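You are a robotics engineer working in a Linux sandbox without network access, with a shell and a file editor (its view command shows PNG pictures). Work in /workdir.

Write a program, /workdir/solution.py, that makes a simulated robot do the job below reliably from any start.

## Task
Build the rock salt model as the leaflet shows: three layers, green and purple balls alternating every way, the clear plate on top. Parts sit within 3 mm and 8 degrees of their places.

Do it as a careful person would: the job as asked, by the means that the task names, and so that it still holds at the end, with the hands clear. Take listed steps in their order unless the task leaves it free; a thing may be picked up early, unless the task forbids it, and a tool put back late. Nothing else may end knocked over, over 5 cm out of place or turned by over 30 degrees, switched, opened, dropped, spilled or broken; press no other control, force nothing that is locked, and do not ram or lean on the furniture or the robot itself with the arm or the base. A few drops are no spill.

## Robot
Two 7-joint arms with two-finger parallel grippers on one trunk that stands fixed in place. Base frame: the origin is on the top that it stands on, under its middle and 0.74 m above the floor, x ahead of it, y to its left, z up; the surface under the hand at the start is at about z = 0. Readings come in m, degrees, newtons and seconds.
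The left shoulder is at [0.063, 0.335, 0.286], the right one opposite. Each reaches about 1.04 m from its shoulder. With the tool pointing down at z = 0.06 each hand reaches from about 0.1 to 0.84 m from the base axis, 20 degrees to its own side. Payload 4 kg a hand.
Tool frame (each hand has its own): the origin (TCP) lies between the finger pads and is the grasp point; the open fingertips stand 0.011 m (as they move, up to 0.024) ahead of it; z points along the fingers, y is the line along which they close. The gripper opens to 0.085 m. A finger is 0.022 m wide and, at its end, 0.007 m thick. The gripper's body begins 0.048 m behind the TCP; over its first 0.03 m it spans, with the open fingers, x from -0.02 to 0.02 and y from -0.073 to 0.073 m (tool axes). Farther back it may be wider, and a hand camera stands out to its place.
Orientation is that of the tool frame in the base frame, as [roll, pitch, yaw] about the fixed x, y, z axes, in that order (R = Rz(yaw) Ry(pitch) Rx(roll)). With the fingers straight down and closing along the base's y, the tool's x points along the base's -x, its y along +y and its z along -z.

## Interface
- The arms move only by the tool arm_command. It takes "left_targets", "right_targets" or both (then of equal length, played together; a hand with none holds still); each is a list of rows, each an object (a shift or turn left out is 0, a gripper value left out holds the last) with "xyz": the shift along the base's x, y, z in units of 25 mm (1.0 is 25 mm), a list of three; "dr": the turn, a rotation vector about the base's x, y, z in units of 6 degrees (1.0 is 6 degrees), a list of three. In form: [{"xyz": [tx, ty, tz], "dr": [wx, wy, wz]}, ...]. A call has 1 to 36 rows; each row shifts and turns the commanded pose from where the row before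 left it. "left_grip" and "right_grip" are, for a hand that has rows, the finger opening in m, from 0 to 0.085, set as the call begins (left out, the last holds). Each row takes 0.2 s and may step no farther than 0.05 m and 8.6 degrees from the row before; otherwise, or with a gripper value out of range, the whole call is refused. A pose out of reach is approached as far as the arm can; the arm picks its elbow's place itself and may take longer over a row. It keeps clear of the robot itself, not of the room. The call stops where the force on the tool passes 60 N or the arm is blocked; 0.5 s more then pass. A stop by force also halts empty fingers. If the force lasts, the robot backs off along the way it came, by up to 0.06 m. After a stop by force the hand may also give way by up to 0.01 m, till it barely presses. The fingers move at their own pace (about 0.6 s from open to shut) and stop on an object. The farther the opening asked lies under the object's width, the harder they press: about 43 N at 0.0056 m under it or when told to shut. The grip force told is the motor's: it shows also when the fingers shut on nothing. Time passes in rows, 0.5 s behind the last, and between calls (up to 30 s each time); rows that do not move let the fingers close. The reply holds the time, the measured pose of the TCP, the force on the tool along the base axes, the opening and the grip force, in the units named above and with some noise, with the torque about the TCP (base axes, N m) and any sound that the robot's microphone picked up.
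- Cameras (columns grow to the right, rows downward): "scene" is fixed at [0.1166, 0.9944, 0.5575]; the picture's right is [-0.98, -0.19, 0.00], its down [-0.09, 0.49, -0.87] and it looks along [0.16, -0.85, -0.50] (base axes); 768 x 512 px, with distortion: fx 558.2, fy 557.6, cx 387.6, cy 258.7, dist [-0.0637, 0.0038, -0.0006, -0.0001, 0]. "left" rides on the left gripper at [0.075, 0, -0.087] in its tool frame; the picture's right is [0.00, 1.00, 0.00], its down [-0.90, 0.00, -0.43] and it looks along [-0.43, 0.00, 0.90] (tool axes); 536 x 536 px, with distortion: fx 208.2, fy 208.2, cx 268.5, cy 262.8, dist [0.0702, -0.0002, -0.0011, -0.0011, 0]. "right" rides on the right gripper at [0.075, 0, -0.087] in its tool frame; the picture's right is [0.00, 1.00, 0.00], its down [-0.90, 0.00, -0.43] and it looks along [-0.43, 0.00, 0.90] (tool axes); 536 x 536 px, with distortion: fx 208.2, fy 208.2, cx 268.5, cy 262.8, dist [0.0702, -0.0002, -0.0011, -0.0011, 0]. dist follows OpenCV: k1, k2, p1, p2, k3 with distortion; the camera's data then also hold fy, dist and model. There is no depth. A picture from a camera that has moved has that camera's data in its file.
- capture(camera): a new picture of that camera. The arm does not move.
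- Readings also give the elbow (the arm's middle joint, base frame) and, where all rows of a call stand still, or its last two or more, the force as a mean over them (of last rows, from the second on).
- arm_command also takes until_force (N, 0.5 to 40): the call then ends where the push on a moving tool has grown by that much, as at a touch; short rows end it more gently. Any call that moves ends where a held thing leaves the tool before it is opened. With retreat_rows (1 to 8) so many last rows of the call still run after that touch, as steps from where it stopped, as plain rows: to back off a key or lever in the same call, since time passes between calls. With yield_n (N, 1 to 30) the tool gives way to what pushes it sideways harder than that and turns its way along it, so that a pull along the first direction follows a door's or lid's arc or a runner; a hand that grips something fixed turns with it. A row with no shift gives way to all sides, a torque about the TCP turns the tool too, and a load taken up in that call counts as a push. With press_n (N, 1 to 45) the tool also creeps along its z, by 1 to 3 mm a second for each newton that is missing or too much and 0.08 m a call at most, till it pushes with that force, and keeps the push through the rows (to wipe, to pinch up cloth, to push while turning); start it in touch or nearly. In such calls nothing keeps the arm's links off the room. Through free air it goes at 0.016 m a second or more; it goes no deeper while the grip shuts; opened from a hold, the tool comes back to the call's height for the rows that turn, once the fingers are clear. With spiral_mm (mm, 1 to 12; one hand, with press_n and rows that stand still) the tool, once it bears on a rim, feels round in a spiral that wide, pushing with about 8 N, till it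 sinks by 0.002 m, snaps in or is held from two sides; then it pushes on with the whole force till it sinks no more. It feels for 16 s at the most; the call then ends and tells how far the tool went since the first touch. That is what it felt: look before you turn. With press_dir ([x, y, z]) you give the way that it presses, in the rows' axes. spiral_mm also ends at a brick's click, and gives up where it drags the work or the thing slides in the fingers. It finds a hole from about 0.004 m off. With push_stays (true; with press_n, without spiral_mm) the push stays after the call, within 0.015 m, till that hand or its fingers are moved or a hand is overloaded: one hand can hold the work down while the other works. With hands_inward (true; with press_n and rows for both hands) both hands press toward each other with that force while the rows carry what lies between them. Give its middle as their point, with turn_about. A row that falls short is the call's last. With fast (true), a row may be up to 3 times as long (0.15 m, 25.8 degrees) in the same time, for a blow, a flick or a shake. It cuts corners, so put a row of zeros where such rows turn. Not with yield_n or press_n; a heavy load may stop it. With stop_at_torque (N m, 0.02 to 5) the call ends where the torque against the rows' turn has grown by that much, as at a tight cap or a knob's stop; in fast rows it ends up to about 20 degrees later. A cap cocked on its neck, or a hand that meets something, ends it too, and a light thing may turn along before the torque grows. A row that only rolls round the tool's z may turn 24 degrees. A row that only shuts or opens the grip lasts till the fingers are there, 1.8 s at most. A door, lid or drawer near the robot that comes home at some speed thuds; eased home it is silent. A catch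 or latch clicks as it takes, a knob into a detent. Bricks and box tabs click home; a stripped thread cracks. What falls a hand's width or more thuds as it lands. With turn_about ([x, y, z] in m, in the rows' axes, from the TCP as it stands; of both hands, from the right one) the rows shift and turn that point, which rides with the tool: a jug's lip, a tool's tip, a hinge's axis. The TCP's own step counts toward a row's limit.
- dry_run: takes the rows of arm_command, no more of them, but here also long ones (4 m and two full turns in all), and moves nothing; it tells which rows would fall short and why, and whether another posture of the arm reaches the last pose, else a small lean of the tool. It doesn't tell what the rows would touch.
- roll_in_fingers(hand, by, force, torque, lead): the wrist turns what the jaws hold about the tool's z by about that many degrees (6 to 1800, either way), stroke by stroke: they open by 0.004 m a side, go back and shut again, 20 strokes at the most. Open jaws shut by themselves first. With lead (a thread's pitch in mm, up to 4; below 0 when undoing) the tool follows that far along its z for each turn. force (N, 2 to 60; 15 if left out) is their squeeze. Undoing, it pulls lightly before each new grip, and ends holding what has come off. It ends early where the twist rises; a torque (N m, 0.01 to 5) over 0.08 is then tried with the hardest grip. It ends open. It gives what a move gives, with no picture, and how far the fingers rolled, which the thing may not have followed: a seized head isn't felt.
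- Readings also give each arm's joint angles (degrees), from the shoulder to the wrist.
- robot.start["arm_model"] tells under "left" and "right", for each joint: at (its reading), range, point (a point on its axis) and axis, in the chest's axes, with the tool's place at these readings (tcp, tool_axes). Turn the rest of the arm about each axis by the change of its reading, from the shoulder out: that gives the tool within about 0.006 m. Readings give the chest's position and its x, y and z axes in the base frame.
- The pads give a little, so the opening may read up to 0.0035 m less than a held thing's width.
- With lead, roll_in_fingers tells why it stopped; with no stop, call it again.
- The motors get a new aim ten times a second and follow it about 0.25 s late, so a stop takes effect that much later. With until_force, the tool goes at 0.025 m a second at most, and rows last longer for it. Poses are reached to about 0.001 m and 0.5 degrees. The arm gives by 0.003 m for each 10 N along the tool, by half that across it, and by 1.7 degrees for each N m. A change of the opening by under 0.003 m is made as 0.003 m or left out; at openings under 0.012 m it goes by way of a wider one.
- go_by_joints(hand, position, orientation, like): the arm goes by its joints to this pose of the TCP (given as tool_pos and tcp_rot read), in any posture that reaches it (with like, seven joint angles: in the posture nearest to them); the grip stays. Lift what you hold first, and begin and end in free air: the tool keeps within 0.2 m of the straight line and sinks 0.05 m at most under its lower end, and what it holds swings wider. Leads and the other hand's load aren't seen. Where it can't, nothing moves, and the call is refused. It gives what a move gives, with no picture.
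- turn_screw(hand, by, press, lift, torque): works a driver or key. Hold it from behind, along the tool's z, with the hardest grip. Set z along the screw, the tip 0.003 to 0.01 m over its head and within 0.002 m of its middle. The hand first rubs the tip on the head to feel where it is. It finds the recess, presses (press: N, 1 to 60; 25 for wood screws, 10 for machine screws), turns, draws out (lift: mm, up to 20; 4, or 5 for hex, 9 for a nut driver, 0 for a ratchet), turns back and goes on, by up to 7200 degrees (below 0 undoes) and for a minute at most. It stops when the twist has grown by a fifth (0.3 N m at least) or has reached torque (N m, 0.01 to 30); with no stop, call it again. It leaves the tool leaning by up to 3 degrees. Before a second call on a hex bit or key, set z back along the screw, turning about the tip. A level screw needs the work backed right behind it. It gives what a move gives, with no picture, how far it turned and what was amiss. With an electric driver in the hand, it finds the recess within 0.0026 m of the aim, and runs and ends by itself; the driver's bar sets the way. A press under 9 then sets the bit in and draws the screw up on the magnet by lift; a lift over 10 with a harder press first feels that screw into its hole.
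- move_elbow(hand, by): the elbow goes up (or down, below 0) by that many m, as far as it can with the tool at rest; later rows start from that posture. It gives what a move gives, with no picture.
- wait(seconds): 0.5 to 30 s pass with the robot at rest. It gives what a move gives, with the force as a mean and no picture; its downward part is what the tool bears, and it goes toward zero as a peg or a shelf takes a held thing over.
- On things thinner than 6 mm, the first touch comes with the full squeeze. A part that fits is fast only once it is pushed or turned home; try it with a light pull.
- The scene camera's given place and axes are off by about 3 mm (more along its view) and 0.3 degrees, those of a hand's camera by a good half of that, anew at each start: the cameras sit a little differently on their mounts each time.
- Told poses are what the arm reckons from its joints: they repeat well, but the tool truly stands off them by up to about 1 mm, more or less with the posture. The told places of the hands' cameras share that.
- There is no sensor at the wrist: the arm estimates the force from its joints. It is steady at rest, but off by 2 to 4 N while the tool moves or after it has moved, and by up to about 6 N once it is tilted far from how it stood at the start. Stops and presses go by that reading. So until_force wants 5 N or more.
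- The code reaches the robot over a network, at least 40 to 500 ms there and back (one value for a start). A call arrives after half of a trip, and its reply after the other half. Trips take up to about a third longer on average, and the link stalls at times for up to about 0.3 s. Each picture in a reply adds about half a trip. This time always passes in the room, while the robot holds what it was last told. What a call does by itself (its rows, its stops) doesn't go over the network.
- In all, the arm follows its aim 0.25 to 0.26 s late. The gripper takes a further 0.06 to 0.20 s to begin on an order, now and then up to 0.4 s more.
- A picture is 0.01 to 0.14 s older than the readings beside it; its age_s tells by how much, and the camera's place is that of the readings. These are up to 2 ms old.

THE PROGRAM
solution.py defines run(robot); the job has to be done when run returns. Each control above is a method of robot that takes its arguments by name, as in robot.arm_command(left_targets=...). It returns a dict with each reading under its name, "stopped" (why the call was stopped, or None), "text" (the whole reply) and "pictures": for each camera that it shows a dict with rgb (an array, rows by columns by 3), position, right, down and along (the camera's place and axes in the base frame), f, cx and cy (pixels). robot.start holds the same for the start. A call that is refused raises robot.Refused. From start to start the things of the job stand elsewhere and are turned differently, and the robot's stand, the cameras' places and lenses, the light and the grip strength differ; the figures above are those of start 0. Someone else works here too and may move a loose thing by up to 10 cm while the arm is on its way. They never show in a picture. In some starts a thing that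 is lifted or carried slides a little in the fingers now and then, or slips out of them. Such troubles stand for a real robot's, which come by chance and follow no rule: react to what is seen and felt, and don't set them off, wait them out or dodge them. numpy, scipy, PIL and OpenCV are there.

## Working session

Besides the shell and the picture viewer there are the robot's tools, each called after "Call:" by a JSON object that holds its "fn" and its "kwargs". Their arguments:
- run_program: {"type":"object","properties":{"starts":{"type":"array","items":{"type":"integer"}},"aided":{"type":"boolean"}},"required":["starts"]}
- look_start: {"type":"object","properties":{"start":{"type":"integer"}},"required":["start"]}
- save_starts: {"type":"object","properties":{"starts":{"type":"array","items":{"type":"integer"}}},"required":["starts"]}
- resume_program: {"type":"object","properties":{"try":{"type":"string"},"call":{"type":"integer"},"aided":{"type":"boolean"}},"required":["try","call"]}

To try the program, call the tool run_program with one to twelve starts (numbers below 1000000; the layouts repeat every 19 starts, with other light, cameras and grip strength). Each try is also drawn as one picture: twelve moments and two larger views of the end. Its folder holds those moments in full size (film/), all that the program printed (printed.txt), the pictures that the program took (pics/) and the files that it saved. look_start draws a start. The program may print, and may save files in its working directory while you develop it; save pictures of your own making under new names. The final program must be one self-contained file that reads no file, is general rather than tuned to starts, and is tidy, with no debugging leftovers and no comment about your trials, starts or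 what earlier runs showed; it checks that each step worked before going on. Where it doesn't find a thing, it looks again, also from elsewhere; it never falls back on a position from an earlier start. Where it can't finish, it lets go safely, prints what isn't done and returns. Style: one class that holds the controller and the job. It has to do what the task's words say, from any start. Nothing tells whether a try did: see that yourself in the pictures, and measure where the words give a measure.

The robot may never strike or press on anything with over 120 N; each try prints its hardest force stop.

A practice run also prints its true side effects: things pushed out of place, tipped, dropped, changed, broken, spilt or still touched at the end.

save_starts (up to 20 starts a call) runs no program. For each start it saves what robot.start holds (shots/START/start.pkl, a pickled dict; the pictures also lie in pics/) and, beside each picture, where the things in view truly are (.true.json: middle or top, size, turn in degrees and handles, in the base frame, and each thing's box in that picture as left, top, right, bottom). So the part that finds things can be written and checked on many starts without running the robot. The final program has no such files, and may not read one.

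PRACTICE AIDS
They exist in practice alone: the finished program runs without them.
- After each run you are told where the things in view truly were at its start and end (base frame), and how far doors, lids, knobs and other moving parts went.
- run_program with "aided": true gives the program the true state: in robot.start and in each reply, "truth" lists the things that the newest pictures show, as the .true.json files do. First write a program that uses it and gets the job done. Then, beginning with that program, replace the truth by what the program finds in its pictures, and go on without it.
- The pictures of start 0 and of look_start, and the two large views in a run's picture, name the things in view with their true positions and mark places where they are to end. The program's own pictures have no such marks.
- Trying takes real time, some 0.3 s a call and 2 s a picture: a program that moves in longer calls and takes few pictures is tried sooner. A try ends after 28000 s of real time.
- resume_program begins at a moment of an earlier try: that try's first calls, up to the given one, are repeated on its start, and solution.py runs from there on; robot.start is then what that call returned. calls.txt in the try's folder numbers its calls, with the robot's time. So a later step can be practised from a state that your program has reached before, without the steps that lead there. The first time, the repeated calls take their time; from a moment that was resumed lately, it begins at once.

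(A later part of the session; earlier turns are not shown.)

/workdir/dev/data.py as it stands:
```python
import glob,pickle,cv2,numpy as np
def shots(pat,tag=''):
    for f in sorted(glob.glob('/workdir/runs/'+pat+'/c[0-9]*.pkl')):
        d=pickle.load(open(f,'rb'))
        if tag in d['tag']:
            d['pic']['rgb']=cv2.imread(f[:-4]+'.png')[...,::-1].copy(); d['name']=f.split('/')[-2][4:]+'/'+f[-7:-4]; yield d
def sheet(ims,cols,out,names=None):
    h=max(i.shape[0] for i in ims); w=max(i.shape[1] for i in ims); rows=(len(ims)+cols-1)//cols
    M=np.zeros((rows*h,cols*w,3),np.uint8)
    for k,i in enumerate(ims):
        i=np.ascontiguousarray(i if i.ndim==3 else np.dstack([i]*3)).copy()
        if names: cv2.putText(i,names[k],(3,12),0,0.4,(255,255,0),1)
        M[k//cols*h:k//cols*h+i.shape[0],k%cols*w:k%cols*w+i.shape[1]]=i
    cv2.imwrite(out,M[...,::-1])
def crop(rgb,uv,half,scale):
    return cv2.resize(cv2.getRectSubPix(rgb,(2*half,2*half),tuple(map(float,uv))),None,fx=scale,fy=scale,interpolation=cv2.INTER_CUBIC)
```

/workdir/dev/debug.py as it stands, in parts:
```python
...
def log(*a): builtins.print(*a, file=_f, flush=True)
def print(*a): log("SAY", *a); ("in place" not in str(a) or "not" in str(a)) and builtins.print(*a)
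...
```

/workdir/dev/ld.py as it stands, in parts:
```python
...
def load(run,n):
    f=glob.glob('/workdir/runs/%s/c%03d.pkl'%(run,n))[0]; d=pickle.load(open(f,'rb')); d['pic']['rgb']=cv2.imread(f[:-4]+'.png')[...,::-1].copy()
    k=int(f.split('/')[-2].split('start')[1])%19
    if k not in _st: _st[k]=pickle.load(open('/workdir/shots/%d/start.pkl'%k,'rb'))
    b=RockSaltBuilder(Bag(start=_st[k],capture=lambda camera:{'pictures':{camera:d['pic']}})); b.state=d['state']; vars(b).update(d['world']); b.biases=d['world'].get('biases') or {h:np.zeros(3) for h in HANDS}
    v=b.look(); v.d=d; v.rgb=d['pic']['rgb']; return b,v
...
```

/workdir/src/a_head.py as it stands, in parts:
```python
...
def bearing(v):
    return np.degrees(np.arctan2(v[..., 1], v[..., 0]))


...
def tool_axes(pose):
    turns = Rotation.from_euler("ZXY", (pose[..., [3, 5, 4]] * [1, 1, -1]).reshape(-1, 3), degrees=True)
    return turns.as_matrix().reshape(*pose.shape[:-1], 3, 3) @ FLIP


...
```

View /tmp/a.png

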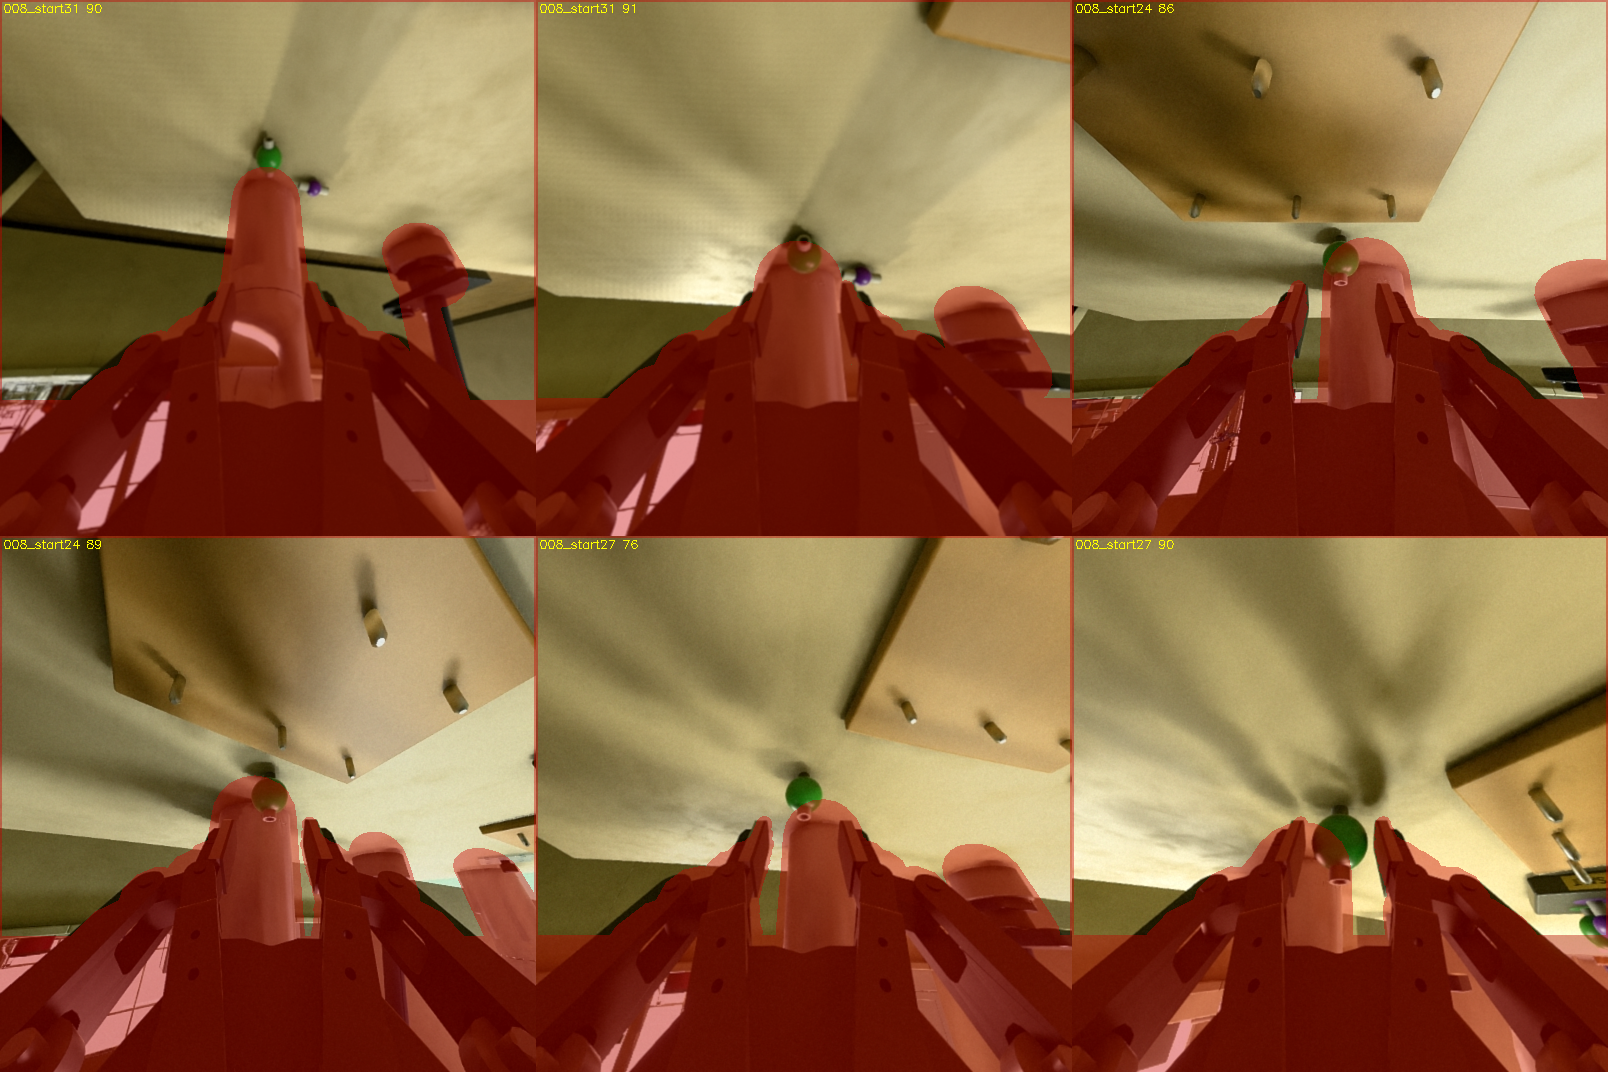

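```bash
cd /workdir && cat > dev/t5.py <<'E'
from ld import *
import re
rows=[]
for f in sorted(glob.glob('/workdir/runs/%s*/log.txt'%sys.argv[1])):
    for l in open(f):
        m=re.match(r'  #(\d+) t(\d+) (\w) (\w) (\d+) \[(.*?)\] err \[(.*?)\] \[(.*?)\] F .* J \[(.*?)\] de (\S+) ?(.*)',l)
        if m:
            p=np.array(m[6].split(),float); e=np.array(m[7].split(),float); J=np.array(m[9].split(),float); s=1 if m[3]=='l' else -1
            w=p[:3]-0.33*tool_axes(p)[:,2]-[0.063,0.335*s,0.286]
            rows.append((f.split('/')[-2],int(m[1]),m[3],p,np.linalg.norm(e),J,float(m[10]),s*bearing(w),np.hypot(*w[:2]),m[11]))
print(len(rows))
for lo in range(-100,-50,5):
    R=[r for r in rows if lo<=r[7]<lo+5]
    if R: print(lo,len(R),'short',sum(r[4]>4 and 'FAIL None' in r[9] for r in R),'de max %.2f'%max(r[6] for r in R), 'out',np.round(np.percentile([r[8] for r in R],[0,50,100]),2))
last=None
for r in rows:
    if ('FAIL None' in r[9]) : print(r[0][4:],r[1],r[2],np.round(r[3],2),'err %.0f'%r[4],r[5].astype(int),'az %.0f out %.2f'%r[7:9])
for run in sorted({r[0] for r in rows}):
    print(run,[ (h,int(max(abs(r[5][2]) for r in rows if r[0]==run and r[2]==h))) for h in 'lr'],end='; ')
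E
python dev/t5.py 008 | cut -c1-150; python - <<'E'
import pickle
s=pickle.load(open('/workdir/shots/0/start.pkl','rb')); print(s['arm_model']['left'])
E
```

```text
3712
-100 8 short 0 de max 0.06 out [0.56 0.56 0.58]
-95 26 short 26 de max 0.41 out [0.52 0.52 0.52]
-90 2 short 2 de max 0.36 out [0.46 0.46 0.46]
-85 54 short 0 de max 0.18 out [0.33 0.51 0.55]
-80 142 short 11 de max 0.14 out [0.32 0.52 0.68]
-75 201 short 0 de max 0.13 out [0.35 0.56 0.66]
-70 215 short 14 de max 0.42 out [0.38 0.57 0.67]
-65 217 short 8 de max 0.35 out [0.32 0.54 0.66]
-60 194 short 3 de max 0.24 out [0.25 0.54 0.68]
-55 265 short 4 de max 0.37 out [0.21 0.53 0.68]
start26 92 l [ 0.21 -0.27  0.23 30.    0.    0.  ] err 19 [  67   45  -21   55   15   82 -114] az -77 out 0.62
start26 93 l [ 0.21 -0.27  0.23 30.    0.    0.  ] err 19 [  67   45  -21   55   15   82 -114] az -77 out 0.62
start26 99 l [ 0.21 -0.27  0.23 -0.    0.    0.  ] err 11 [ 66  47 -26  54  18  83 -87] az -77 out 0.62
start26 100 l [ 0.21 -0.27  0.23 -0.    0.    0.  ] err 11 [ 66  46 -26  54  18  83 -87] az -77 out 0.62
start26 106 l [  0.21  -0.27   0.23 -30.     0.     0.  ] err 10 [ 65  48 -28  53  21  84 -58] az -77 out 0.62
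start26 107 l [  0.21  -0.27   0.23 -30.     0.     0.  ] err 11 [ 65  47 -28  53  21  84 -58] az -77 out 0.62
start26 296 r [  0.15   0.28   0.23 -14.9  -10.1    0.  ] err 39 [ 75  48  -4  56  -8  76 -90] az -76 out 0.62
start26 297 r [   0.3    -0.47    0.33 -110.      0.      0.  ] err 778 [ 75  48  -4  56  -8  76 -90] az 30 out 0.27
start26 298 r [   0.3    -0.47    0.33 -110.      0.      0.  ] err 778 [ 75  48  -4  56  -8  76 -90] az 30 out 0.27
start26 300 r [ 0.33 -0.27  0.33 -0.    0.    0.  ] err 596 [ 75  48  -4  56  -8  76 -90] az -14 out 0.27
start26 301 r [ 0.33 -0.27  0.33 -0.    0.    0.  ] err 596 [ 75  48  -4  56  -8  76 -90] az -14 out 0.27
start26 303 r [  0.28  -0.1    0.33 100.     0.     0.  ] err 426 [ 75  48  -4  56  -8  76 -90] az -47 out 0.32
start26 304 r [  0.28  -0.1    0.33 100.     0.     0.  ] err 426 [ 75  48  -4  56  -8  76 -90] az -47 out 0.32
start26 306 r [  0.39  -0.56   0.34 -35.     0.     0.  ] err 887 [ 75  48  -4  56  -8  76 -90] az 35 out 0.40
start26 307 r [  0.39  -0.56   0.34 -35.     0.     0.  ] err 887 [ 75  48  -4  56  -8  76 -90] az 35 out 0.40
start27 202 l [ 0.19 -0.34  0.23 30.    0.    0.  ] err 82 [  66   47  -25   52   18   85 -116] az -79 out 0.68
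start27 203 l [ 0.19 -0.34  0.23 30.    0.    0.  ] err 83 [  66   47  -25   52   18   84 -116] az -79 out 0.68
start27 230 l [ 0.19 -0.34  0.23  0.    0.    0.  ] err 54 [ 68  52 -26  42  20  89 -88] az -79 out 0.68
start27 231 l [ 0.19 -0.34  0.23  0.    0.    0.  ] err 54 [ 68  52 -26  42  20  89 -88] az -79 out 0.68
start29 260 l [   0.31    0.04    0.15 -135.8     0.4     0.1 ] err 32 [175 -49  91 111  52  75  34] az -49 out 0.38
start29 261 l [   0.31    0.04    0.15 -135.8     0.4     0.1 ] err 26 [176 -50  92 111  52  75  34] az -49 out 0.38
start29 262 l [   0.31    0.04    0.15 -135.8     0.4     0.1 ] err 16 [175 -53  90 113  55  75  32] az -49 out 0.38
start29 267 l [   0.28    0.01    0.23 -135.1     1.      0.8 ] err 30 [176 -40  92 106  42  75  41] az -56 out 0.39
start29 269 l [  0.19  -0.34   0.23  30.   -28.     0.  ] err 386 [175 -40  92 106  42  75  41] az -66 out 0.66
start29 270 l [  0.19  -0.34   0.23  30.   -28.     0.  ] err 386 [175 -40  92 106  42  75  41] az -66 out 0.66
start29 404 l [   0.45   -0.44    0.23 -100.     63.6     1.5 ] err 361 [176 -64  93  74  54  70  25] az -48 out 0.65
start29 405 l [   0.45   -0.44    0.23 -100.     63.6     1.5 ] err 359 [175 -65  92  74  55  70  24] az -48 out 0.65
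start29 407 l [   0.45   -0.44    0.23 -100.     63.6     1.5 ] err 357 [175 -66  90  74  56  71  24] az -48 out 0.65
start29 408 l [   0.45   -0.44    0.1  -100.     63.6     1.5 ] err 378 [175 -66  90  74  57  70  24] az -48 out 0.65
start29 410 l [   0.45   -0.41    0.23 -100.     63.6     1.5 ] err 326 [176 -64  93  74  54  68  25] az -46 out 0.63
start29 411 l [   0.45   -0.41    0.23 -100.     63.6     1.5 ] err 324 [175 -63  95  74  52  66  25] az -46 out 0.63
start29 413 l [   0.45   -0.41    0.23 -100.     63.6     1.5 ] err 315 [175 -67  89  75  58  68  22] az -46 out 0.63
start29 414 l [   0.45   -0.41    0.1  -100.     63.6     1.5 ] err 332 [175 -67  90  76  58  66  22] az -46 out 0.63
start29 416 l [   0.42   -0.44    0.23 -100.     63.6     1.5 ] err 342 [176 -66  92  76  55  64  24] az -50 out 0.63
start29 417 l [   0.42   -0.44    0.23 -100.     63.6     1.5 ] err 341 [175 -65  93  76  54  63  24] az -50 out 0.63
start29 419 l [   0.42   -0.44    0.23 -100.     63.6     1.5 ] err 340 [175 -66  92  76  56  64  23] az -50 out 0.63
start29 420 l [   0.42   -0.44    0.1  -100.     63.6     1.5 ] err 354 [175 -67  91  78  57  62  22] az -50 out 0.63
start29 422 l [   0.34   -0.41    0.23 -120.     63.6     1.5 ] err 343 [175 -65  93  77  54  61  23] az -49 out 0.64
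start29 423 l [   0.34   -0.41    0.23 -120.     63.6     1.5 ] err 341 [175 -64  94  78  53  59  24] az -49 out 0.64
start29 425 l [   0.34   -0.41    0.23 -120.     63.6     1.5 ] err 339 [176 -64  94  78  53  59  24] az -49 out 0.64
start29 426 l [   0.34   -0.41    0.1  -120.     63.6     1.5 ] err 361 [175 -65  94  78  53  59  24] az -49 out 0.64
start29 428 l [   0.34   -0.44    0.23 -120.     63.6     1.5 ] err 362 [175 -65  94  78  53  59  24] az -51 out 0.66
start29 429 l [   0.34   -0.44    0.23 -120.     63.6     1.5 ] err 362 [176 -65  94  78  53  59  24] az -51 out 0.66
start29 431 l [   0.34   -0.44    0.23 -120.     63.6     1.5 ] err 361 [175 -66  92  78  56  60  23] az -51 out 0.66
start29 432 l [   0.34   -0.44    0.1  -120.     63.6     1.5 ] err 383 [175 -66  93  78  55  59  23] az -51 out 0.66
start29 434 l [   0.34   -0.38    0.23 -120.     63.6     1.5 ] err 307 [175 -67  92  78  56  59  22] az -47 out 0.62
start29 435 l [   0.34   -0.38    0.23 -120.     63.6     1.5 ] err 306 [175 -66  92  79  56  58  22] az -47 out 0.62
start29 437 l [   0.34   -0.38    0.23 -120.     63.6     1.5 ] err 303 [175 -67  91  79  56  59  23] az -47 out 0.62
start29 438 l [   0.34   -0.38    0.1  -120.     63.6     1.5 ] err 327 [175 -67  92  79  56  58  22] az -47 out 0.62
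start29 497 l [  0.36   0.04   0.21 -46.1  -10.4   -0.1 ] err 29 [175 -56  90  95  48  94 -49] az -45 out 0.48
start29 498 l [  0.36   0.04   0.21 -46.1  -10.4   -0.1 ] err 29 [175 -55  90  95  48  94 -49] az -45 out 0.48
start29 500 l [  0.36   0.04   0.22 -45.9  -10.4   -0.1 ] err 26 [175 -55  90  95  47  93 -49] az -45 out 0.48
start29 501 l [  0.36   0.04   0.22 -45.9  -10.4   -0.1 ] err 26 [175 -54  92  95  47  92 -48] az -45 out 0.48
start29 503 l [  0.36   0.04   0.22 -45.9  -10.4   -0.1 ] err 25 [175 -54  91  95  47  92 -48] az -45 out 0.48
start29 504 l [  0.36   0.04   0.22 -45.9  -10.4   -0.1 ] err 24 [176 -54  92  95  47  92 -48] az -45 out 0.48
start29 506 l [  0.36   0.04   0.22 -45.9  -10.4   -0.1 ] err 24 [176 -54  92  95  47  92 -48] az -45 out 0.48
start29 507 l [  0.36   0.04   0.22 -45.9  -10.4   -0.1 ] err 24 [176 -54  92  95  47  92 -48] az -45 out 0.48
start29 509 l [  0.36   0.04   0.22 -45.9  -10.4   -0.1 ] err 24 [176 -54  92  95  47  92 -48] az -45 out 0.48
start29 510 l [  0.36   0.04   0.22 -45.9  -10.4   -0.1 ] err 24 [176 -54  92  95  47  92 -48] az -45 out 0.48
start29 512 l [  0.36   0.04   0.22 -45.9  -10.4   -0.1 ] err 24 [176 -54  92  95  47  92 -48] az -45 out 0.48
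start29 513 l [  0.36   0.04   0.22 -45.9  -10.4   -0.1 ] err 24 [176 -54  92  95  47  92 -48] az -45 out 0.48
start29 515 l [  0.36   0.04   0.22 -45.8  -10.4   -0.1 ] err 24 [175 -56  88  95  49  94 -50] az -45 out 0.48
start29 516 l [  0.36   0.04   0.22 -45.8  -10.4   -0.1 ] err 22 [176 -54  91  94  48  92 -47] az -45 out 0.48
start29 518 l [  0.36   0.04   0.22 -45.9  -10.4   -0.1 ] err 23 [176 -54  91  94  48  92 -47] az -45 out 0.48
start29 519 l [  0.36   0.04   0.22 -45.9  -10.4   -0.1 ] err 23 [176 -54  91  94  48  92 -47] az -45 out 0.48
start29 521 l [  0.36   0.04   0.22 -46.   -10.4   -0.1 ] err 23 [176 -54  91  94  48  92 -47] az -45 out 0.48
start29 522 l [  0.36   0.04   0.22 -46.   -10.4   -0.1 ] err 23 [176 -54  91  94  48  92 -47] az -45 out 0.48
start29 524 l [  0.36   0.04   0.22 -45.9  -10.4   -0.1 ] err 23 [176 -54  91  94  48  92 -47] az -45 out 0.48
start29 525 l [  0.36   0.04   0.22 -45.9  -10.4   -0.1 ] err 23 [176 -54  91  94  48  92 -47] az -45 out 0.48
start29 527 l [  0.36   0.04   0.22 -45.9  -10.4   -0.1 ] err 23 [176 -54  91  94  48  92 -47] az -45 out 0.48
start29 528 l [  0.36   0.04   0.22 -45.9  -10.4   -0.1 ] err 23 [176 -54  91  94  48  92 -47] az -45 out 0.48
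start29 530 l [  0.36   0.04   0.22 -45.9  -10.4   -0.1 ] err 23 [176 -55  90  94  48  93 -48] az -45 out 0.48
start29 531 l [  0.36   0.04   0.22 -45.9  -10.4   -0.1 ] err 23 [175 -55  90  94  48  93 -48] az -45 out 0.48
start29 533 l [  0.36   0.04   0.22 -45.9  -10.4   -0.1 ] err 22 [175 -55  90  94  48  93 -48] az -45 out 0.48
start29 534 l [  0.36   0.04   0.22 -45.9  -10.4   -0.1 ] err 22 [175 -55  90  94  48  93 -48] az -45 out 0.48
start29 536 l [  0.36   0.04   0.22 -46.1  -10.4   -0.1 ] err 23 [175 -55  90  94  48  93 -48] az -45 out 0.48
start29 537 l [  0.36   0.04   0.22 -46.1  -10.4   -0.1 ] err 23 [175 -55  90  94  48  93 -48] az -45 out 0.48
start29 539 l [  0.18   0.03   0.23 -40.   -10.4   -0.1 ] err 175 [175 -55  89  96  48  92 -50] az -64 out 0.38
start29 540 l [  0.18   0.03   0.23 -40.   -10.4   -0.1 ] err 161 [175 -52  90  98  46  90 -50] az -64 out 0.38
start29 542 l [  0.18   0.03   0.23 -40.   -10.4   -0.1 ] err 156 [176 -51  91  98  45  89 -50] az -64 out 0.38
start29 543 l [  0.18   0.03   0.1  -40.   -10.4   -0.1 ] err 188 [176 -52  90  99  46  89 -52] az -64 out 0.38
start29 545 l [  0.18   0.06   0.23 -40.   -10.4   -0.1 ] err 130 [175 -43  97 100  37  83 -46] az -62 out 0.36
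start29 546 l [  0.18   0.06   0.23 -40.   -10.4   -0.1 ] err 103 [175 -45  91 104  38  83 -53] az -62 out 0.36
start29 548 l [  0.18   0.06   0.23 -40.   -10.4   -0.1 ] err 81 [175 -37  96 106  32  78 -49] az -62 out 0.36
start29 549 l [  0.18   0.06   0.1  -40.   -10.4   -0.1 ] err 141 [176 -42  91 108  36  80 -55] az -62 out 0.36
start29 554 l [  0.18   0.09   0.1  -40.   -10.4   -0.1 ] err 108 [176 -30  95 118  25  70 -54] az -60 out 0.33
start29 559 l [  0.18   0.12   0.1  -40.   -10.4   -0.1 ] err 49 [176 -38  95 128  36  62 -63] az -57 out 0.30
start29 590 l [  0.39   0.01   0.23 -45.7   -0.4   -0.4 ] err 31 [175 -51  89  97  51  86 -45] az -45 out 0.47
start29 592 l [ 0.05 -0.19  0.23 30.    0.    0.  ] err 387 [175 -50  90  97  50  85 -46] az -92 out 0.52
start29 593 l [ 0.05 -0.19  0.23 30.    0.    0.  ] err 386 [176 -49  91  97  49  84 -46] az -92 out 0.52
start29 595 l [  0.05  -0.19   0.23 -15.     0.     0.  ] err 385 [175 -49  91  97  50  84 -46] az -92 out 0.52
start29 596 l [  0.05  -0.19   0.23 -15.     0.     0.  ] err 384 [176 -49  91  97  50  84 -46] az -92 out 0.52
start29 598 l [   0.05   -0.19    0.23 -210.      0.      0.  ] err 383 [175 -49  91  97  49  84 -46] az -92 out 0.52
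start29 599 l [   0.05   -0.19    0.23 -210.      0.      0.  ] err 382 [175 -49  90  97  49  83 -45] az -92 out 0.52
start29 601 l [   0.05   -0.19    0.23 -150.      0.      0.  ] err 380 [175 -49  90  98  50  83 -45] az -92 out 0.52
start29 602 l [   0.05   -0.19    0.23 -150.      0.      0.  ] err 379 [175 -49  90  98  50  83 -45] az -92 out 0.52
start29 604 l [   0.05   -0.19    0.23 -240.      0.      0.  ] err 378 [175 -48  91  98  49  82 -44] az -92 out 0.52
start29 605 l [   0.05   -0.19    0.23 -240.      0.      0.  ] err 377 [175 -48  91  98  49  82 -43] az -92 out 0.52
start29 607 l [ 0.05 -0.19  0.23 30.    0.    0.  ] err 376 [176 -48  92  98  48  82 -43] az -92 out 0.52
start29 608 l [ 0.05 -0.19  0.23 30.    0.    0.  ] err 375 [176 -48  92  98  48  82 -43] az -92 out 0.52
start29 610 l [  0.05  -0.19   0.23 -15.     0.     0.  ] err 374 [175 -47  91  98  49  81 -44] az -92 out 0.52
start29 611 l [  0.05  -0.19   0.23 -15.     0.     0.  ] err 373 [176 -47  91  98  48  81 -44] az -92 out 0.52
start29 613 l [   0.05   -0.19    0.23 -210.      0.      0.  ] err 372 [176 -47  91  98  48  81 -43] az -92 out 0.52
start29 614 l [   0.05   -0.19    0.23 -210.      0.      0.  ] err 371 [175 -48  91  99  49  80 -43] az -92 out 0.52
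start29 616 l [   0.05   -0.19    0.23 -150.      0.      0.  ] err 370 [175 -48  91  98  49  81 -43] az -92 out 0.52
start29 617 l [   0.05   -0.19    0.23 -150.      0.      0.  ] err 369 [175 -48  91  98  49  81 -42] az -92 out 0.52
start29 619 l [   0.05   -0.19    0.23 -240.      0.      0.  ] err 368 [175 -47  91  99  48  80 -41] az -92 out 0.52
start29 620 l [   0.05   -0.19    0.23 -240.      0.      0.  ] err 367 [175 -47  91  99  48  80 -41] az -92 out 0.52
start29 622 l [ 0.05 -0.19  0.23 30.    0.    0.  ] err 366 [176 -47  91  99  48  80 -41] az -92 out 0.52
start29 623 l [ 0.05 -0.19  0.23 30.    0.    0.  ] err 365 [175 -46  91  99  48  79 -42] az -92 out 0.52
start29 625 l [  0.05  -0.19   0.23 -15.     0.     0.  ] err 364 [176 -46  91  99  48  79 -42] az -92 out 0.52
start29 626 l [  0.05  -0.19   0.23 -15.     0.     0.  ] err 364 [176 -46  91  99  48  79 -42] az -92 out 0.52
start29 628 l [  0.06  -0.18   0.23  60.   -10.     0.  ] err 351 [175 -46  91  99  48  79 -42] az -87 out 0.46
start29 629 l [  0.06  -0.18   0.23  60.   -10.     0.  ] err 350 [175 -46  91 100  48  78 -43] az -87 out 0.46
start29 631 l [   0.05   -0.19    0.23 -210.      0.      0.  ] err 361 [175 -46  91 100  48  78 -43] az -92 out 0.52
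start29 632 l [   0.05   -0.19    0.23 -210.      0.      0.  ] err 360 [176 -46  91  99  48  79 -42] az -92 out 0.52
start30 176 l [  0.28  -0.24   0.23 -45.     0.     0.  ] err 286 [175 -47  94  97  48  82 -45] az -69 out 0.62
start30 177 l [  0.28  -0.24   0.23 -45.     0.     0.  ] err 285 [176 -47  94  97  48  82 -45] az -69 out 0.62
start30 179 l [  0.28  -0.24   0.23 -15.     0.     0.  ] err 284 [175 -47  94  97  48  82 -45] az -69 out 0.62
start30 180 l [  0.28  -0.24   0.23 -15.     0.     0.  ] err 283 [176 -47  94  97  48  82 -45] az -69 out 0.62
start30 182 l [  0.28  -0.24   0.23 -75.     0.     0.  ] err 283 [175 -47  94  97  48  82 -45] az -69 out 0.62
start30 183 l [  0.28  -0.24   0.23 -75.     0.     0.  ] err 282 [175 -47  94  97  48  82 -45] az -69 out 0.62
start30 185 l [ 0.28 -0.24  0.23 15.    0.    0.  ] err 280 [175 -47  94  97  48  81 -46] az -69 out 0.62
start30 186 l [ 0.28 -0.24  0.23 15.    0.    0.  ] err 280 [175 -47  94  97  48  81 -46] az -69 out 0.62
start30 190 l [ 0.28 -0.24  0.23 45.    0.    0.  ] err 469 [ 175  -65   91   59   68  102 -101] az -69 out 0.62
start30 191 l [ 0.28 -0.24  0.23 45.    0.    0.  ] err 468 [ 176  -65   91   59   68  102 -101] az -69 out 0.62
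start30 193 l [   0.28   -0.24    0.23 -195.      0.      0.  ] err 456 [175 -65  90  61  68 102 -97] az -69 out 0.62
start30 194 l [   0.28   -0.24    0.23 -195.      0.      0.  ] err 450 [176 -65  89  61  68 102 -95] az -69 out 0.62
008_start19 [('l', 38), ('r', 56)]; 008_start2 [('l', 117), ('r', 56)]; 008_start20 [('l', 35), ('r', 70)]; 008_start23 [('l', 75), ('r', 45)]; 008_st
{'at': [29.68, 20.16, 59.8, 94.22, -17.9, 75.89, -146.94], 'range': [[-175.0, 175.0], [-126.0, 126.0], [-175.0, 175.0], [2.0, 145.0], [-175.0, 175.0], [-117.0, 117.0], [-175.0, 175.0]], 'point': [[0.06, 0.33, -0.1283], [0.0627, 0.3347, 0.0], [0.1288, 0.3043, 0.1975], [0.1947, 0.263, 0.3931], [0.3673, 0.3678, 0.3408], [0.4536, 0.4236, 0.3151], [0.454, 0.4236, 0.1477]], 'axis': [[0.0, 0.0, -1.0], [0.4952, 0.8688, 0.0], [0.2994, -0.1707, 0.9387], [-0.4558, 0.8388, 0.2979], [0.8139, 0.5282, -0.242], [-0.5444, 0.8388, -0.0003], [0.0017, 0.0007, -1.0]], 'slides': [False, False, False, False, False, False, False], 'tcp': [0.4542, 0.4237, 0.0056], 'tool_axes': [[-1.0, 0.0012, -0.0017], [0.0012, 1.0, 0.0007], [0.0017, 0.0007, -1.0]]}
```

```bash
cd /workdir && awk '/#290 /,/#330 /' runs/008_start26/log.txt | grep -v "pic \|^    " | cut -c1-175 | sed 's/ F \[[^]]*\]//' | head -50; grep -n "^296\|^297\|^ *296\|^ *297" runs/008_start26/calls.txt | cut -c1-600
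```

```text
  #290 t672 r m 4 [0.1588 0.2804 0.1013 -15.0 -10.0 0.0000] err [ 0.5 -0.2  0.2] [ 0.1 -0.1  0. ] w 0.0332 J [ 74  52  -4  63  -7  64 -88] de 0.02 
measure True {kind=purple centre=[0.1451 0.2839 0.0220] ax=[0. 0. 1.]} true-est [ 0.9  0.1 -0. ] tilt 0
  #292 t673 r m 1 [0.1586 0.2803 0.1013 -15.0 -10.0 0.0000] err [0.4 0.1 0.6] [ 0.1  0.1 -0.4] w 0.0332 J [ 74  53  -4  63  -7  65 -88] de 0.02 
  #293 t677 r c 14 [0.1477 0.2832 0.0373 -15.0 -10.0 0.0000] err [-1.  -0.1 -0.6] [ 0.1 -0.1 -0.1] w 0.0332 J [ 75  57  -4  66  -8  57 -88] de 0.02 
measure True {kind=purple centre=[0.1355 0.2865 0.0110] ax=[-0.8   0.4   0.45]} true-est [10.5 -2.5 11. ] tilt 0
  #295 t680 r m 4 [0.1535 0.2813 0.0760 -14.9 -10.1 -0.0985] err [0.9 0.3 0.6] [-0.   0.   0.1] w 0.0332 J [ 74  54  -4  65  -8  61 -88] de 0.02 
  #296 t681 r m 5 [0.1545 0.2817 0.2300 -14.9 -10.1 0.0000] err [ -0.7  -0.3 -39.4] [-0.2 -0.   0.3] w 0.0332 J [ 75  48  -4  56  -8  76 -90] de 0.02 FAIL
GIVE WAY
  #297 t683 r m 26 [0.3000 -0.4700 0.3300 -110.0 0.0000 0.0000] err [-146.1  751.7 -139.6] [ 95.  -10.1   0.2] w 0.0852 J [ 75  48  -4  56  -8  76 -90] de
  #298 t684 r m 26 [0.3000 -0.4700 0.3300 -110.0 0.0000 0.0000] err [-146.1  751.7 -139.6] [ 95.  -10.1   0.2] w 0.0852 J [ 75  48  -4  56  -8  76 -90] de
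  #300 t686 r m 21 [0.3300 -0.2700 0.3300 -0.0000 0.0000 0.0000] err [-176.1  551.7 -139.6] [-15.  -10.1   0.2] w 0.0852 J [ 75  48  -4  56  -8  76 -90] d
  #301 t687 r m 21 [0.3300 -0.2700 0.3300 -0.0000 0.0000 0.0000] err [-176.1  551.7 -139.6] [-15.  -10.1   0.2] w 0.0852 J [ 75  48  -4  56  -8  76 -90] d
  #303 t688 r m 21 [0.2800 -0.1000 0.3300 100.0 0.0000 0.0000] err [-126.1  381.7 -139.6] [-115.   -10.1    0.2] w 0.0852 J [ 75  48  -4  56  -8  76 -90] 
  #304 t689 r m 21 [0.2800 -0.1000 0.3300 100.0 0.0000 0.0000] err [-126.1  381.7 -139.6] [-115.   -10.1    0.2] w 0.0852 J [ 75  48  -4  56  -8  76 -90] 
  #306 t691 r m 29 [0.3900 -0.5600 0.3400 -35.0 0.0000 0.0000] err [-236.1  841.7 -149.6] [ 20.  -10.1   0.2] w 0.0852 J [ 75  48  -4  56  -8  76 -90] de 
  #307 t692 r m 29 [0.3900 -0.5600 0.3400 -35.0 0.0000 0.0000] err [-236.1  841.7 -149.6] [ 20.  -10.1   0.2] w 0.0852 J [ 75  48  -4  56  -8  76 -90] de 
  #308 t696 l m 11 [0.3000 0.4700 0.3300 110.0 0.0000 0.0000] err [ 0.8  0.4 -0. ] [-0.2  0.4 -0.1] w 0.0852 J [-44  -4 -12 106   0  78 -78] de 0.00 
  #310 t701 l m 16 [0.3300 0.2700 0.3300 0.0000 0.0000 0.0000] err [-0.9  0.2 -0.5] [ 0.1 -0.2  0.1] w 0.0852 J [-17  -4 -27 106  -2  78 -10] de 0.01 
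  #312 t705 l m 15 [0.2800 0.1000 0.3300 -100.0 0.0000 0.0000] err [-0.4  1.1 -0.4] [ 0.2 -0.3  0.2] w 0.0852 J [  5   3 -43 100   3  78  51] de 0.02 
base True {centre=[0.2559 0.1807 0.0000] yaw=90.007}
SURVEY {centre=[0.4520 0.0670 0.0000] yaw=-9.000} {centre=[0.2559 0.1807 0.0000] yaw=90.007} {centre=[0.2825 0.0057 0.0000] yaw=84.675} {centre=[0.2600 0.4060 0.0000] yaw=87.0
 {'left': array([-0.0002, -0.0001, -0.0055, -0.0031,  0.0011,  0.0027]), 'right': array([ 0.0001,  0.001 , -0.0014, -0.0042,  0.0018, -0.0025])}
PICK {part={kind=purple centre=[0.1450 0.2841 0.0220] ax=[0. 0. 1.]} hand=right pose=[0.1470 0.2835 0.0338 345.0 -10.0 0.0000] cost=1.872} [3 2 3 3]
  #314 t716 l m 20 [0.3900 0.5600 0.3400 35.0 0.0000 0.0000] err [-0.3 -1.3 -0.8] [-0.1  0.2 -0.2] w 0.0852 J [-40  12  -7  86   1  81  -1] de 0.01 
  #315 t718 r m 2 [0.1579 0.2806 0.2300 -15.0 -10.0 0.0000] err [-0.2 -0.  -0.2] [-0.1 -0.   0. ] w 0.0325 J [ 74  46  -4  51  -8  82 -91] de 0.01 
base True {centre=[0.2542 0.1803 0.0000] yaw=89.714}
measure True {kind=purple centre=[0.1453 0.2843 0.0220] ax=[0. 0. 1.]} true-est [ 0.7 -0.3 -0. ] tilt 0
PICK {part={kind=purple centre=[0.1453 0.2843 0.0220] ax=[0. 0. 1.]} hand=right pose=[0.1463 0.2803 0.0333 285.0 -20.0 0.0000] cost=1.928} [3 2 3 3]
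  #317 t723 r m 9 [0.1521 0.2588 0.2300 -75.0 -20.0 0.0000] err [ 1.1  0.2 -0.4] [ 0.1  0.4 -0.2] w 0.0328 J [  81   31    9   83  -19   51 -140] de 0.01 
base True {centre=[0.2539 0.1803 0.0000] yaw=89.783}
measure True {kind=purple centre=[0.1452 0.2843 0.0220] ax=[0. 0. 1.]} true-est [ 0.8 -0.3 -0. ] tilt 0
  #319 t726 r m 4 [0.1520 0.2589 0.0944 -75.0 -20.0 0.0000] err [-0.9 -0.2 -0.1] [ 0.1 -0.2 -0.1] w 0.0328 J [  78   41    4   93  -24   30 -131] de 0.00 
measure True {kind=purple centre=[0.1449 0.2842 0.0220] ax=[0. 0. 1.]} true-est [ 1.1 -0.2  0. ] tilt 0
  #321 t728 r m 1 [0.1518 0.2588 0.0944 -75.0 -20.0 0.0000] err [ 0.1  0.3 -0. ] [-0.3 -0.2  0.4] w 0.0328 J [  79   41    4   94  -24   30 -132] de 0.01 
  #322 t732 r c 13 [0.1460 0.2802 0.0333 -75.0 -20.0 0.0000] err [ 1.  -0.8 -0.1] [ 0.1 -0.1 -0.2] w 0.0325 J [  78   49    2   91  -26   25 -130] de 0.00 
measure True {kind=purple centre=[0.1449 0.2836 0.0220] ax=[0. 0. 1.]} true-est [1.1 0.4 0. ] tilt 0
  #324 t734 r m 1 [0.1459 0.2797 0.0333 -75.0 -20.0 0.0000] err [-0.8  0.6  0.2] [0.1 0.2 0.1] w 0.0328 J [  79   49    2   90  -26   25 -130] de 0.00 
  #325 t735 r m 1 [0.1459 0.2797 0.0333 -75.0 -20.0 0.0000] err [ 0.6 -0.1  0.2] [0.1 0.2 0.1] w 0.0328 J [  79   49    2   90  -26   25 -130] de 0.00 
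  #326 t737 r m 1 [0.1466 0.2796 0.0334 -74.9 -19.8 0.0941] err [0.  0.1 0. ] [0. 0. 0.] w 0.0216 J [  79   49    2   90  -26   25 -130] de 0.00 
hold {kind=purple centre=[-0.0001 0.0006 0.0122] ax=[-0.34 -0.   -0.94]}
  #327 t738 r m 2 [0.1466 0.2797 0.0534 -74.9 -19.8 0.0941] err [ 0.1 -0.1  0. ] [0. 0. 0.] w 0.0216 J [  80   47    4   90  -26   28 -131] de 0.01 
  #328 t740 r m 6 [0.1467 0.2796 0.2300 -74.9 -19.8 0.0941] err [-0.2  0.2  0.1] [-0.  -0.   0.1] w 0.0216 J [  84   33   11   79  -20   52 -140] de 0.02 
plan_install None
plan_put_down {yaw=280.000 rest=0 pose=[0.3907 0.2658 0.0329 -80.0 -19.8 0.0941]}
  #329 t743 r m 7 [0.3907 0.2658 0.2300 -80.0 -19.8 0.0941] err [-0.2 -0.3 -0.2] [-0.  -0.4 -0. ] w 0.0216 J [  59   44   11   58  -25   66 -125] de 0.02 
296:296 681.3 s arm_command
297:297 682.9 s arm_command
```

```bash
cd /workdir && awk '/#240 /,/#290 /' runs/008_start26/log.txt | grep " l m " | tail -2 | cut -c1-200; grep -h " [lr] m .*\[0.3900 -*0.5600" runs/008_*/log.txt | sed 's/.* \([lr]\) m.* J /\1 /' | sort | awk 'NR%4==0' | head -30; python - <<'E'
import pickle,glob
for n in (84,85,86):
    d=pickle.load(open('/workdir/runs/008_start26/c%03d.pkl'%n,'rb')); s=d['state']; print(n,s['t'],s['left_elbow'],s['right_elbow'],s['left_joint angles']); 
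for n in range(80,95):
    d=pickle.load(open('/workdir/runs/008_start26/c%03d.pkl'%n,'rb')); s=d['state']
    if 682<s['t']<686: print(s['text'][:1500])
E
```

```text
  #285 t657 l m 2 [0.2806 0.2281 0.2300 29.3 -9.7 -0.0986] err [ 0.4  0.3 -0.9] [0. 0. 0.] F [0.0, 0.2, -0.3] w 0.0852 J [-22   4 -39 120  -5  63 -44] de 0.02 
  #287 t662 l m 11 [0.3900 0.5600 0.3400 35.0 0.0000 0.0000] err [-0.7 -0.9  0.5] [ 0.1 -0.3  0.1] F [1.0, -1.7, 0.6] w 0.0852 J [-48  14 -17  86   4  82  -4] de 0.03 
l [ 10  18  62  88 -16  84  18] de 0.09 
l [ 92 -38  87  87  38  94 -38] de 0.22 
l [-10  13  32  87  -7  82   8] de 0.03 
l [-16  13  24  87  -5  82   6] de 0.02 
l [-18  12  22  87  -4  82   5] de 0.02 
l [-19  13  21  86  -4  82   5] de 0.02 
l [-21  12  18  87  -4  82   4] de 0.02 
l [-25  12  12  87  -3  81   3] de 0.01 
l [-28  12   9  87  -2  81   2] de 0.01 
l [-30  13   7  86  -1  82   2] de 0.00 
l [-40  12  -7  86   1  81  -1] de 0.01 
l [-53  14 -24  85   6  82  -6] de 0.04 
l [107 -16 133  87  12  83 -10] de 0.06 
r [  0  15  47  88 -11  82  12] de 0.06 
r [  6  16  56  88 -14  84  15] de 0.08 
r [  8  18  59  88 -15  84  17] de 0.09 
r [ -1  15  45  87 -10  82  12] de 0.06 
r [ -3  14  43  87 -10  82  11] de 0.05 
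r [ 14  20  70  88 -19  85  21] de 0.11 
r [ 75  48  -4  56  -8  76 -90] de 0.37 FAIL None
r [-12  13  31  86  -7  82   8] de 0.03 
r [-21  13  18  86  -4  82   4] de 0.02 
r [-24  12  14  87  -3  81   3] de 0.01 
r [-32  13   4  86  -1  81   1] de 0.00 
r [-7 14 37 87 -8 82 10] de 0.04 
84 668.2 [0.1201, 0.4062, 0.695] [0.1499, -0.04, 0.5768] [-48.4, 13.5, -17.4, 85.5, 4.1, 81.8, -4.3]
85 671.7 [0.1201, 0.4062, 0.695] [0.1588, -0.0111, 0.5419] [-48.4, 13.5, -17.4, 85.5, 4.1, 81.8, -4.3]
86 677.3 [0.1201, 0.4062, 0.695] [0.1581, 0.01, 0.513] [-48.4, 13.5, -17.4, 85.5, 4.1, 81.8, -4.3]
t: 683.9
left_tool_pos: [0.389, 0.5592, 0.3402]
left_tcp_rot: [-179.9, 0.3, 35.1]
left_force: [0.8, -1.7, 0.7]
left_ft_torque: [0.14, 0.01, -0.07]
left_width: 0.0852
left_grip_force: 0.0
left_joint angles: [-48.4, 13.5, -17.4, 85.5, 4.1, 81.8, -4.3]
left_elbow: [0.1201, 0.4062, 0.695]
right_tool_pos: [0.1539, 0.2828, 0.1901]
right_tcp_rot: [-179.8, 10.1, -15.0]
right_force: [-0.5, -1.0, -0.5]
right_ft_torque: [0.14, 0.1, 0.03]
right_width: 0.0852
right_grip_force: 0.0
right_joint angles: [74.6, 47.6, -3.8, 56.3, -7.5, 75.7, -90.2]
right_elbow: [0.1479, -0.032, 0.5698]
right hand out of reach, approached as far as the arm can: row 1 (row 1: the arm would meet the other arm; short by 0.032 m and 0.0 degrees)
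right joints allow a turn about the tool's z of: [10.0, 0.0]
chest position: [-0.0001, -0.0001, 0.2858]
chest axes: [[1.0, 0.0, 0.0], [0.0, 1.0, 0.0], [0.0, 0.0, 1.0]]
```

```bash
cd /workdir && cat > dev/t6.py <<'E'
from ld import *
import re
st=pickle.load(open('/workdir/shots/0/start.pkl','rb'))
def fk(h,J):
    m=st['arm_model'][h]; P=np.array(m['point']+[m['tcp']],float); A=np.array(m['axis'],float)
    for k in range(7):
        R=Rotation.from_rotvec(A[k]*(J[k]-m['at'][k]),degrees=True); P[k+1:]=R.apply(P[k+1:]-P[k])+P[k]; A[k+1:]=R.apply(A[k+1:]) if k<6 else A[k+1:]
    return (P+st['chest position'])[[1,3,5,7]]
def sd(a,b,c,d): return np.linalg.norm(np.linspace(a,b,30)[:,None]-np.linspace(c,d,30),axis=2).min()
rows=[]
for f in sorted(glob.glob('/workdir/runs/%s*/log.txt'%sys.argv[1])):
    last={}
    for l in open(f):
        m=re.match(r'  #(\d+) t(\d+) (\w) (\w) (\d+) \[(.*?)\] err \[(.*?)\] \[(.*?)\] F .* J \[(.*?)\] de (\S+) ?(.*)',l)
        if m:
            h={'l':'left','r':'right'}[m[3]]; J=np.array(m[9].split(),float); last[h]=fk(h,J); o=[v for k,v in last.items() if k!=h]
            if o and J[0]<170:
                me,o=last[h],o[0]
                rows.append((f.split('/')[-2][9:],m[1],m[3],round(sd(me[1],me[2],o[0],o[1]),3),round(sd(me[2],me[3],o[0],o[1]),3),round(sd(me[1],me[2],o[1],o[2]),3),m[6][:42],'FAIL' in m[11]))
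rows.sort(key=lambda r:min(r[3:6]))
seen=set()
for r in rows[:70]:
    if (r[0],r[6]) not in seen: print(*r); seen.add((r[0],r[6]))
E
python dev/t6.py 008 | head -45
```

```text
27 202 l 0.074 0.074 0.143 0.1935 -0.3373 0.2300 30.0 0.0000 0.0000 True
27 204 l 0.074 0.074 0.143 0.2107 -0.2570 0.2396 30.7 -0.1000 0.0000 False
26 99 l 0.076 0.076 0.155 0.2052 -0.2691 0.2300 -0.0000 0.0000 0.000 True
26 101 l 0.076 0.076 0.146 0.2066 -0.2582 0.2326 0.6007 -0.1000 -0.40 False
26 92 l 0.077 0.077 0.145 0.2052 -0.2691 0.2300 30.0 0.0000 0.0000 True
26 94 l 0.077 0.077 0.145 0.2095 -0.2510 0.2328 30.1 0.0000 0.1000 False
26 107 l 0.077 0.077 0.147 0.2052 -0.2691 0.2300 -30.0 0.0000 0.0000 True
26 108 l 0.077 0.077 0.147 0.2065 -0.2587 0.2315 -29.0 -0.0000 -0.100 False
27 230 l 0.082 0.082 0.153 0.1935 -0.3373 0.2300 0.0000 0.0000 0.0000 True
27 232 l 0.082 0.082 0.153 0.2054 -0.2848 0.2372 2.0 0.2000 0.2000 False
27 199 r 0.087 0.087 0.166 0.1962 0.3255 0.2300 -30.0 0.0000 0.0000 False
23 245 r 0.089 0.089 0.154 0.2235 0.2688 0.2300 -30.0 0.0000 0.0000 False
27 206 r 0.089 0.089 0.166 0.1965 0.3242 0.2300 -30.0 0.0000 0.0000 False
26 244 l 0.097 0.097 0.17 0.2008 -0.2703 0.2300 60.0 0.0000 0.0000 False
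26 175 l 0.101 0.101 0.171 0.2052 -0.2691 0.2300 60.0 0.0000 0.0000 False
26 328 r 0.202 0.112 0.278 0.1467 0.2796 0.2300 -74.9 -19.8 0.0941 False
26 296 r 0.15 0.118 0.254 0.1545 0.2817 0.2300 -14.9 -10.1 0.0000 True
26 297 r 0.15 0.118 0.254 0.3000 -0.4700 0.3300 -110.0 0.0000 0.0000 True
26 300 r 0.15 0.118 0.254 0.3300 -0.2700 0.3300 -0.0000 0.0000 0.000 True
26 303 r 0.15 0.118 0.254 0.2800 -0.1000 0.3300 100.0 0.0000 0.0000 True
26 306 r 0.15 0.118 0.254 0.3900 -0.5600 0.3400 -35.0 0.0000 0.0000 True
26 103 r 0.119 0.119 0.188 0.2139 0.2832 0.2300 -30.0 0.0000 0.0000 False
26 315 r 0.154 0.119 0.217 0.1579 0.2806 0.2300 -15.0 -10.0 0.0000 False
26 96 r 0.121 0.121 0.182 0.2176 0.2833 0.2300 -30.0 0.0000 0.0000 False
26 110 r 0.121 0.121 0.19 0.2143 0.2832 0.2300 -30.0 0.0000 0.0000 False
26 241 r 0.142 0.123 0.205 0.1623 0.2807 0.2300 -15.0 -10.0 0.0000 False
26 120 r 0.125 0.125 0.193 0.2145 0.2824 0.2300 -30.0 -0.2000 -0.1000 False
26 288 r 0.162 0.126 0.23 0.1580 0.2805 0.2300 -15.0 -10.0 0.0000 False
2 220 l 0.127 0.127 0.184 0.2303 -0.2486 0.2300 -90.4 -0.1000 -0.100 False
24 195 l 0.128 0.128 0.164 0.2759 -0.2526 0.2300 30.0 0.0000 0.0000 False
31 295 r 0.131 0.131 0.203 0.2387 0.3381 0.2300 60.0 10.0 0.0000 False
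19 101 r 0.134 0.134 0.194 0.2092 0.2360 0.2300 59.6 0.2000 0.3000 False
26 112 r 0.134 0.134 0.297 0.2142 0.2830 0.0990 -30.0 0.0000 0.0000 False
19 92 r 0.136 0.136 0.193 0.2118 0.2393 0.2300 60.0 0.0000 0.0000 False
2 210 l 0.137 0.137 0.189 0.2299 -0.2494 0.2300 -90.0 0.0000 0.0000 False
29 126 r 0.272 0.137 0.399 0.1401 0.2107 0.2300 -44.8 0.1000 0.1000 False
23 61 r 0.138 0.138 0.176 0.2512 0.2177 0.2300 134.6 -0.1000 0.2000 False
26 317 r 0.226 0.138 0.298 0.1521 0.2588 0.2300 -75.0 -20.0 0.0000 False
24 114 r 0.139 0.139 0.316 0.1342 0.2119 0.0990 -0.0000 0.0000 0.0000 False
26 312 l 0.199 0.187 0.141 0.2800 0.1000 0.3300 -100.0 0.0000 0.0000 False
24 110 r 0.142 0.142 0.215 0.1360 0.2098 0.2300 0.0000 0.0000 0.0000 False
24 119 r 0.142 0.142 0.356 0.1339 0.2116 0.0536 -0.1000 0.0000 0.0000 False
24 120 r 0.142 0.142 0.215 0.1336 0.2120 0.2300 -0.1000 0.0000 0.1000 False
29 116 r 0.274 0.142 0.398 0.1412 0.2094 0.2300 -45.0 0.0000 0.0000 False
29 120 r 0.191 0.142 0.439 0.1403 0.2105 0.0990 -45.0 0.0000 0.0000 False
```

```bash
cd /workdir && awk '/#158 /,/#177 /' runs/008_start30/log.txt | grep " l [mc] " | cut -c1-200 | sed 's/ err .* J / J /' | head -30; awk '/#225 /,/#261 /' runs/008_start29/log.txt | grep " l [mc] " | cut -c1-200 | sed 's/ err .* J / J /' | awk 'NR%2==0'
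```

```text
  #158 t388 l m 1 [0.4429 0.2901 0.0990 30.0 0.0000 0.0000] J [141 -45 116 116  52  54 -84] de 0.21 
  #159 t392 l c 14 [0.4429 0.2901 0.0340 30.0 0.0000 0.0000] J [146 -51 124 119  62  46 -92] de 0.21 
  #161 t394 l m 1 [0.4433 0.2904 0.0340 30.0 0.0000 0.0000] J [146 -51 124 119  62  46 -92] de 0.21 
  #162 t396 l m 1 [0.4432 0.2902 0.0341 30.3 -0.0000 -0.0000] J [146 -51 124 119  62  46 -92] de 0.21 
  #163 t398 l m 3 [0.4433 0.2902 0.0541 30.3 -0.0000 -0.0000] J [145 -49 121 118  59  49 -90] de 0.21 
  #164 t400 l m 6 [0.4432 0.2905 0.2300 30.2 0.0000 0.0000] J [132 -35 100 105  36  72 -73] de 0.19 
  #165 t404 l m 11 [0.3548 0.1448 0.2151 -42.7 0.0000 0.0000] J [153 -43  86 113  45  76 -39] de 0.27 
  #167 t406 l m 1 [0.3548 0.1437 0.2154 -43.0 -0.0000 -0.0000] J [154 -43  86 113  45  76 -39] de 0.27 
  #168 t408 l m 1 [0.3548 0.1437 0.2154 -43.0 -0.0000 -0.0000] J [153 -43  86 113  44  76 -39] de 0.27 
  #169 t413 l c 23 [0.3548 0.1437 0.1240 -43.0 -0.0000 -0.0000] J [159 -49  98 122  57  64 -47] de 0.27 
  #171 t417 l m 1 [0.3551 0.1439 0.1248 -43.2 0.4000 0.0000] J [159 -49  98 122  57  64 -47] de 0.27 
  #172 t418 l m 3 [0.3553 0.1440 0.1551 -43.2 0.4000 0.0000] J [157 -47  94 119  52  68 -44] de 0.27 
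  #173 t420 l m 3 [0.3553 0.1440 0.2300 -43.2 0.4000 0.0000] J [152 -42  84 112  44  77 -38] de 0.26 
  #174 t422 l m 2 [0.3917 0.1098 0.2300 -43.2 0.4000 0.0000] J [160 -45  91 103  46  80 -36] de 0.25 
  #176 t427 l m 11 [0.2818 -0.2431 0.2300 -45.0 0.0000 0.0000] J [175 -47  94  97  48  82 -45] de 0.35 FAIL None
  #177 t429 l m 9 [0.2818 -0.2431 0.2300 -45.0 0.0000 0.0000] J [176 -47  94  97  48  82 -45] de 0.35 FAIL None
  #247 t434 l m 4 [0.3599 0.4184 0.1055 30.0 0.0000 0.0000] J [109 -49  98 129  59  60 -77] de 0.28 
  #250 t439 l c 13 [0.3600 0.4186 0.0405 30.0 0.0000 0.0000] J [115 -56 110 133  73  54 -86] de 0.28 
  #253 t442 l m 1 [0.3605 0.4187 0.0410 30.1 0.4000 0.1000] J [115 -55 110 133  74  54 -87] de 0.27 
  #255 t444 l m 5 [0.3607 0.4190 0.2300 30.1 0.4000 0.1000] J [ 98 -41  79 117  42  76 -65] de 0.27 
  #258 t452 l m 1 [0.3114 0.0409 0.2221 -135.8 0.4000 0.1000] J [175 -53  82 106  52  86  33] de 0.31 
  #260 t456 l c 19 [0.3114 0.0409 0.1501 -135.8 0.4000 0.1000] J [175 -49  91 111  52  75  34] de 0.27 FAIL None
```

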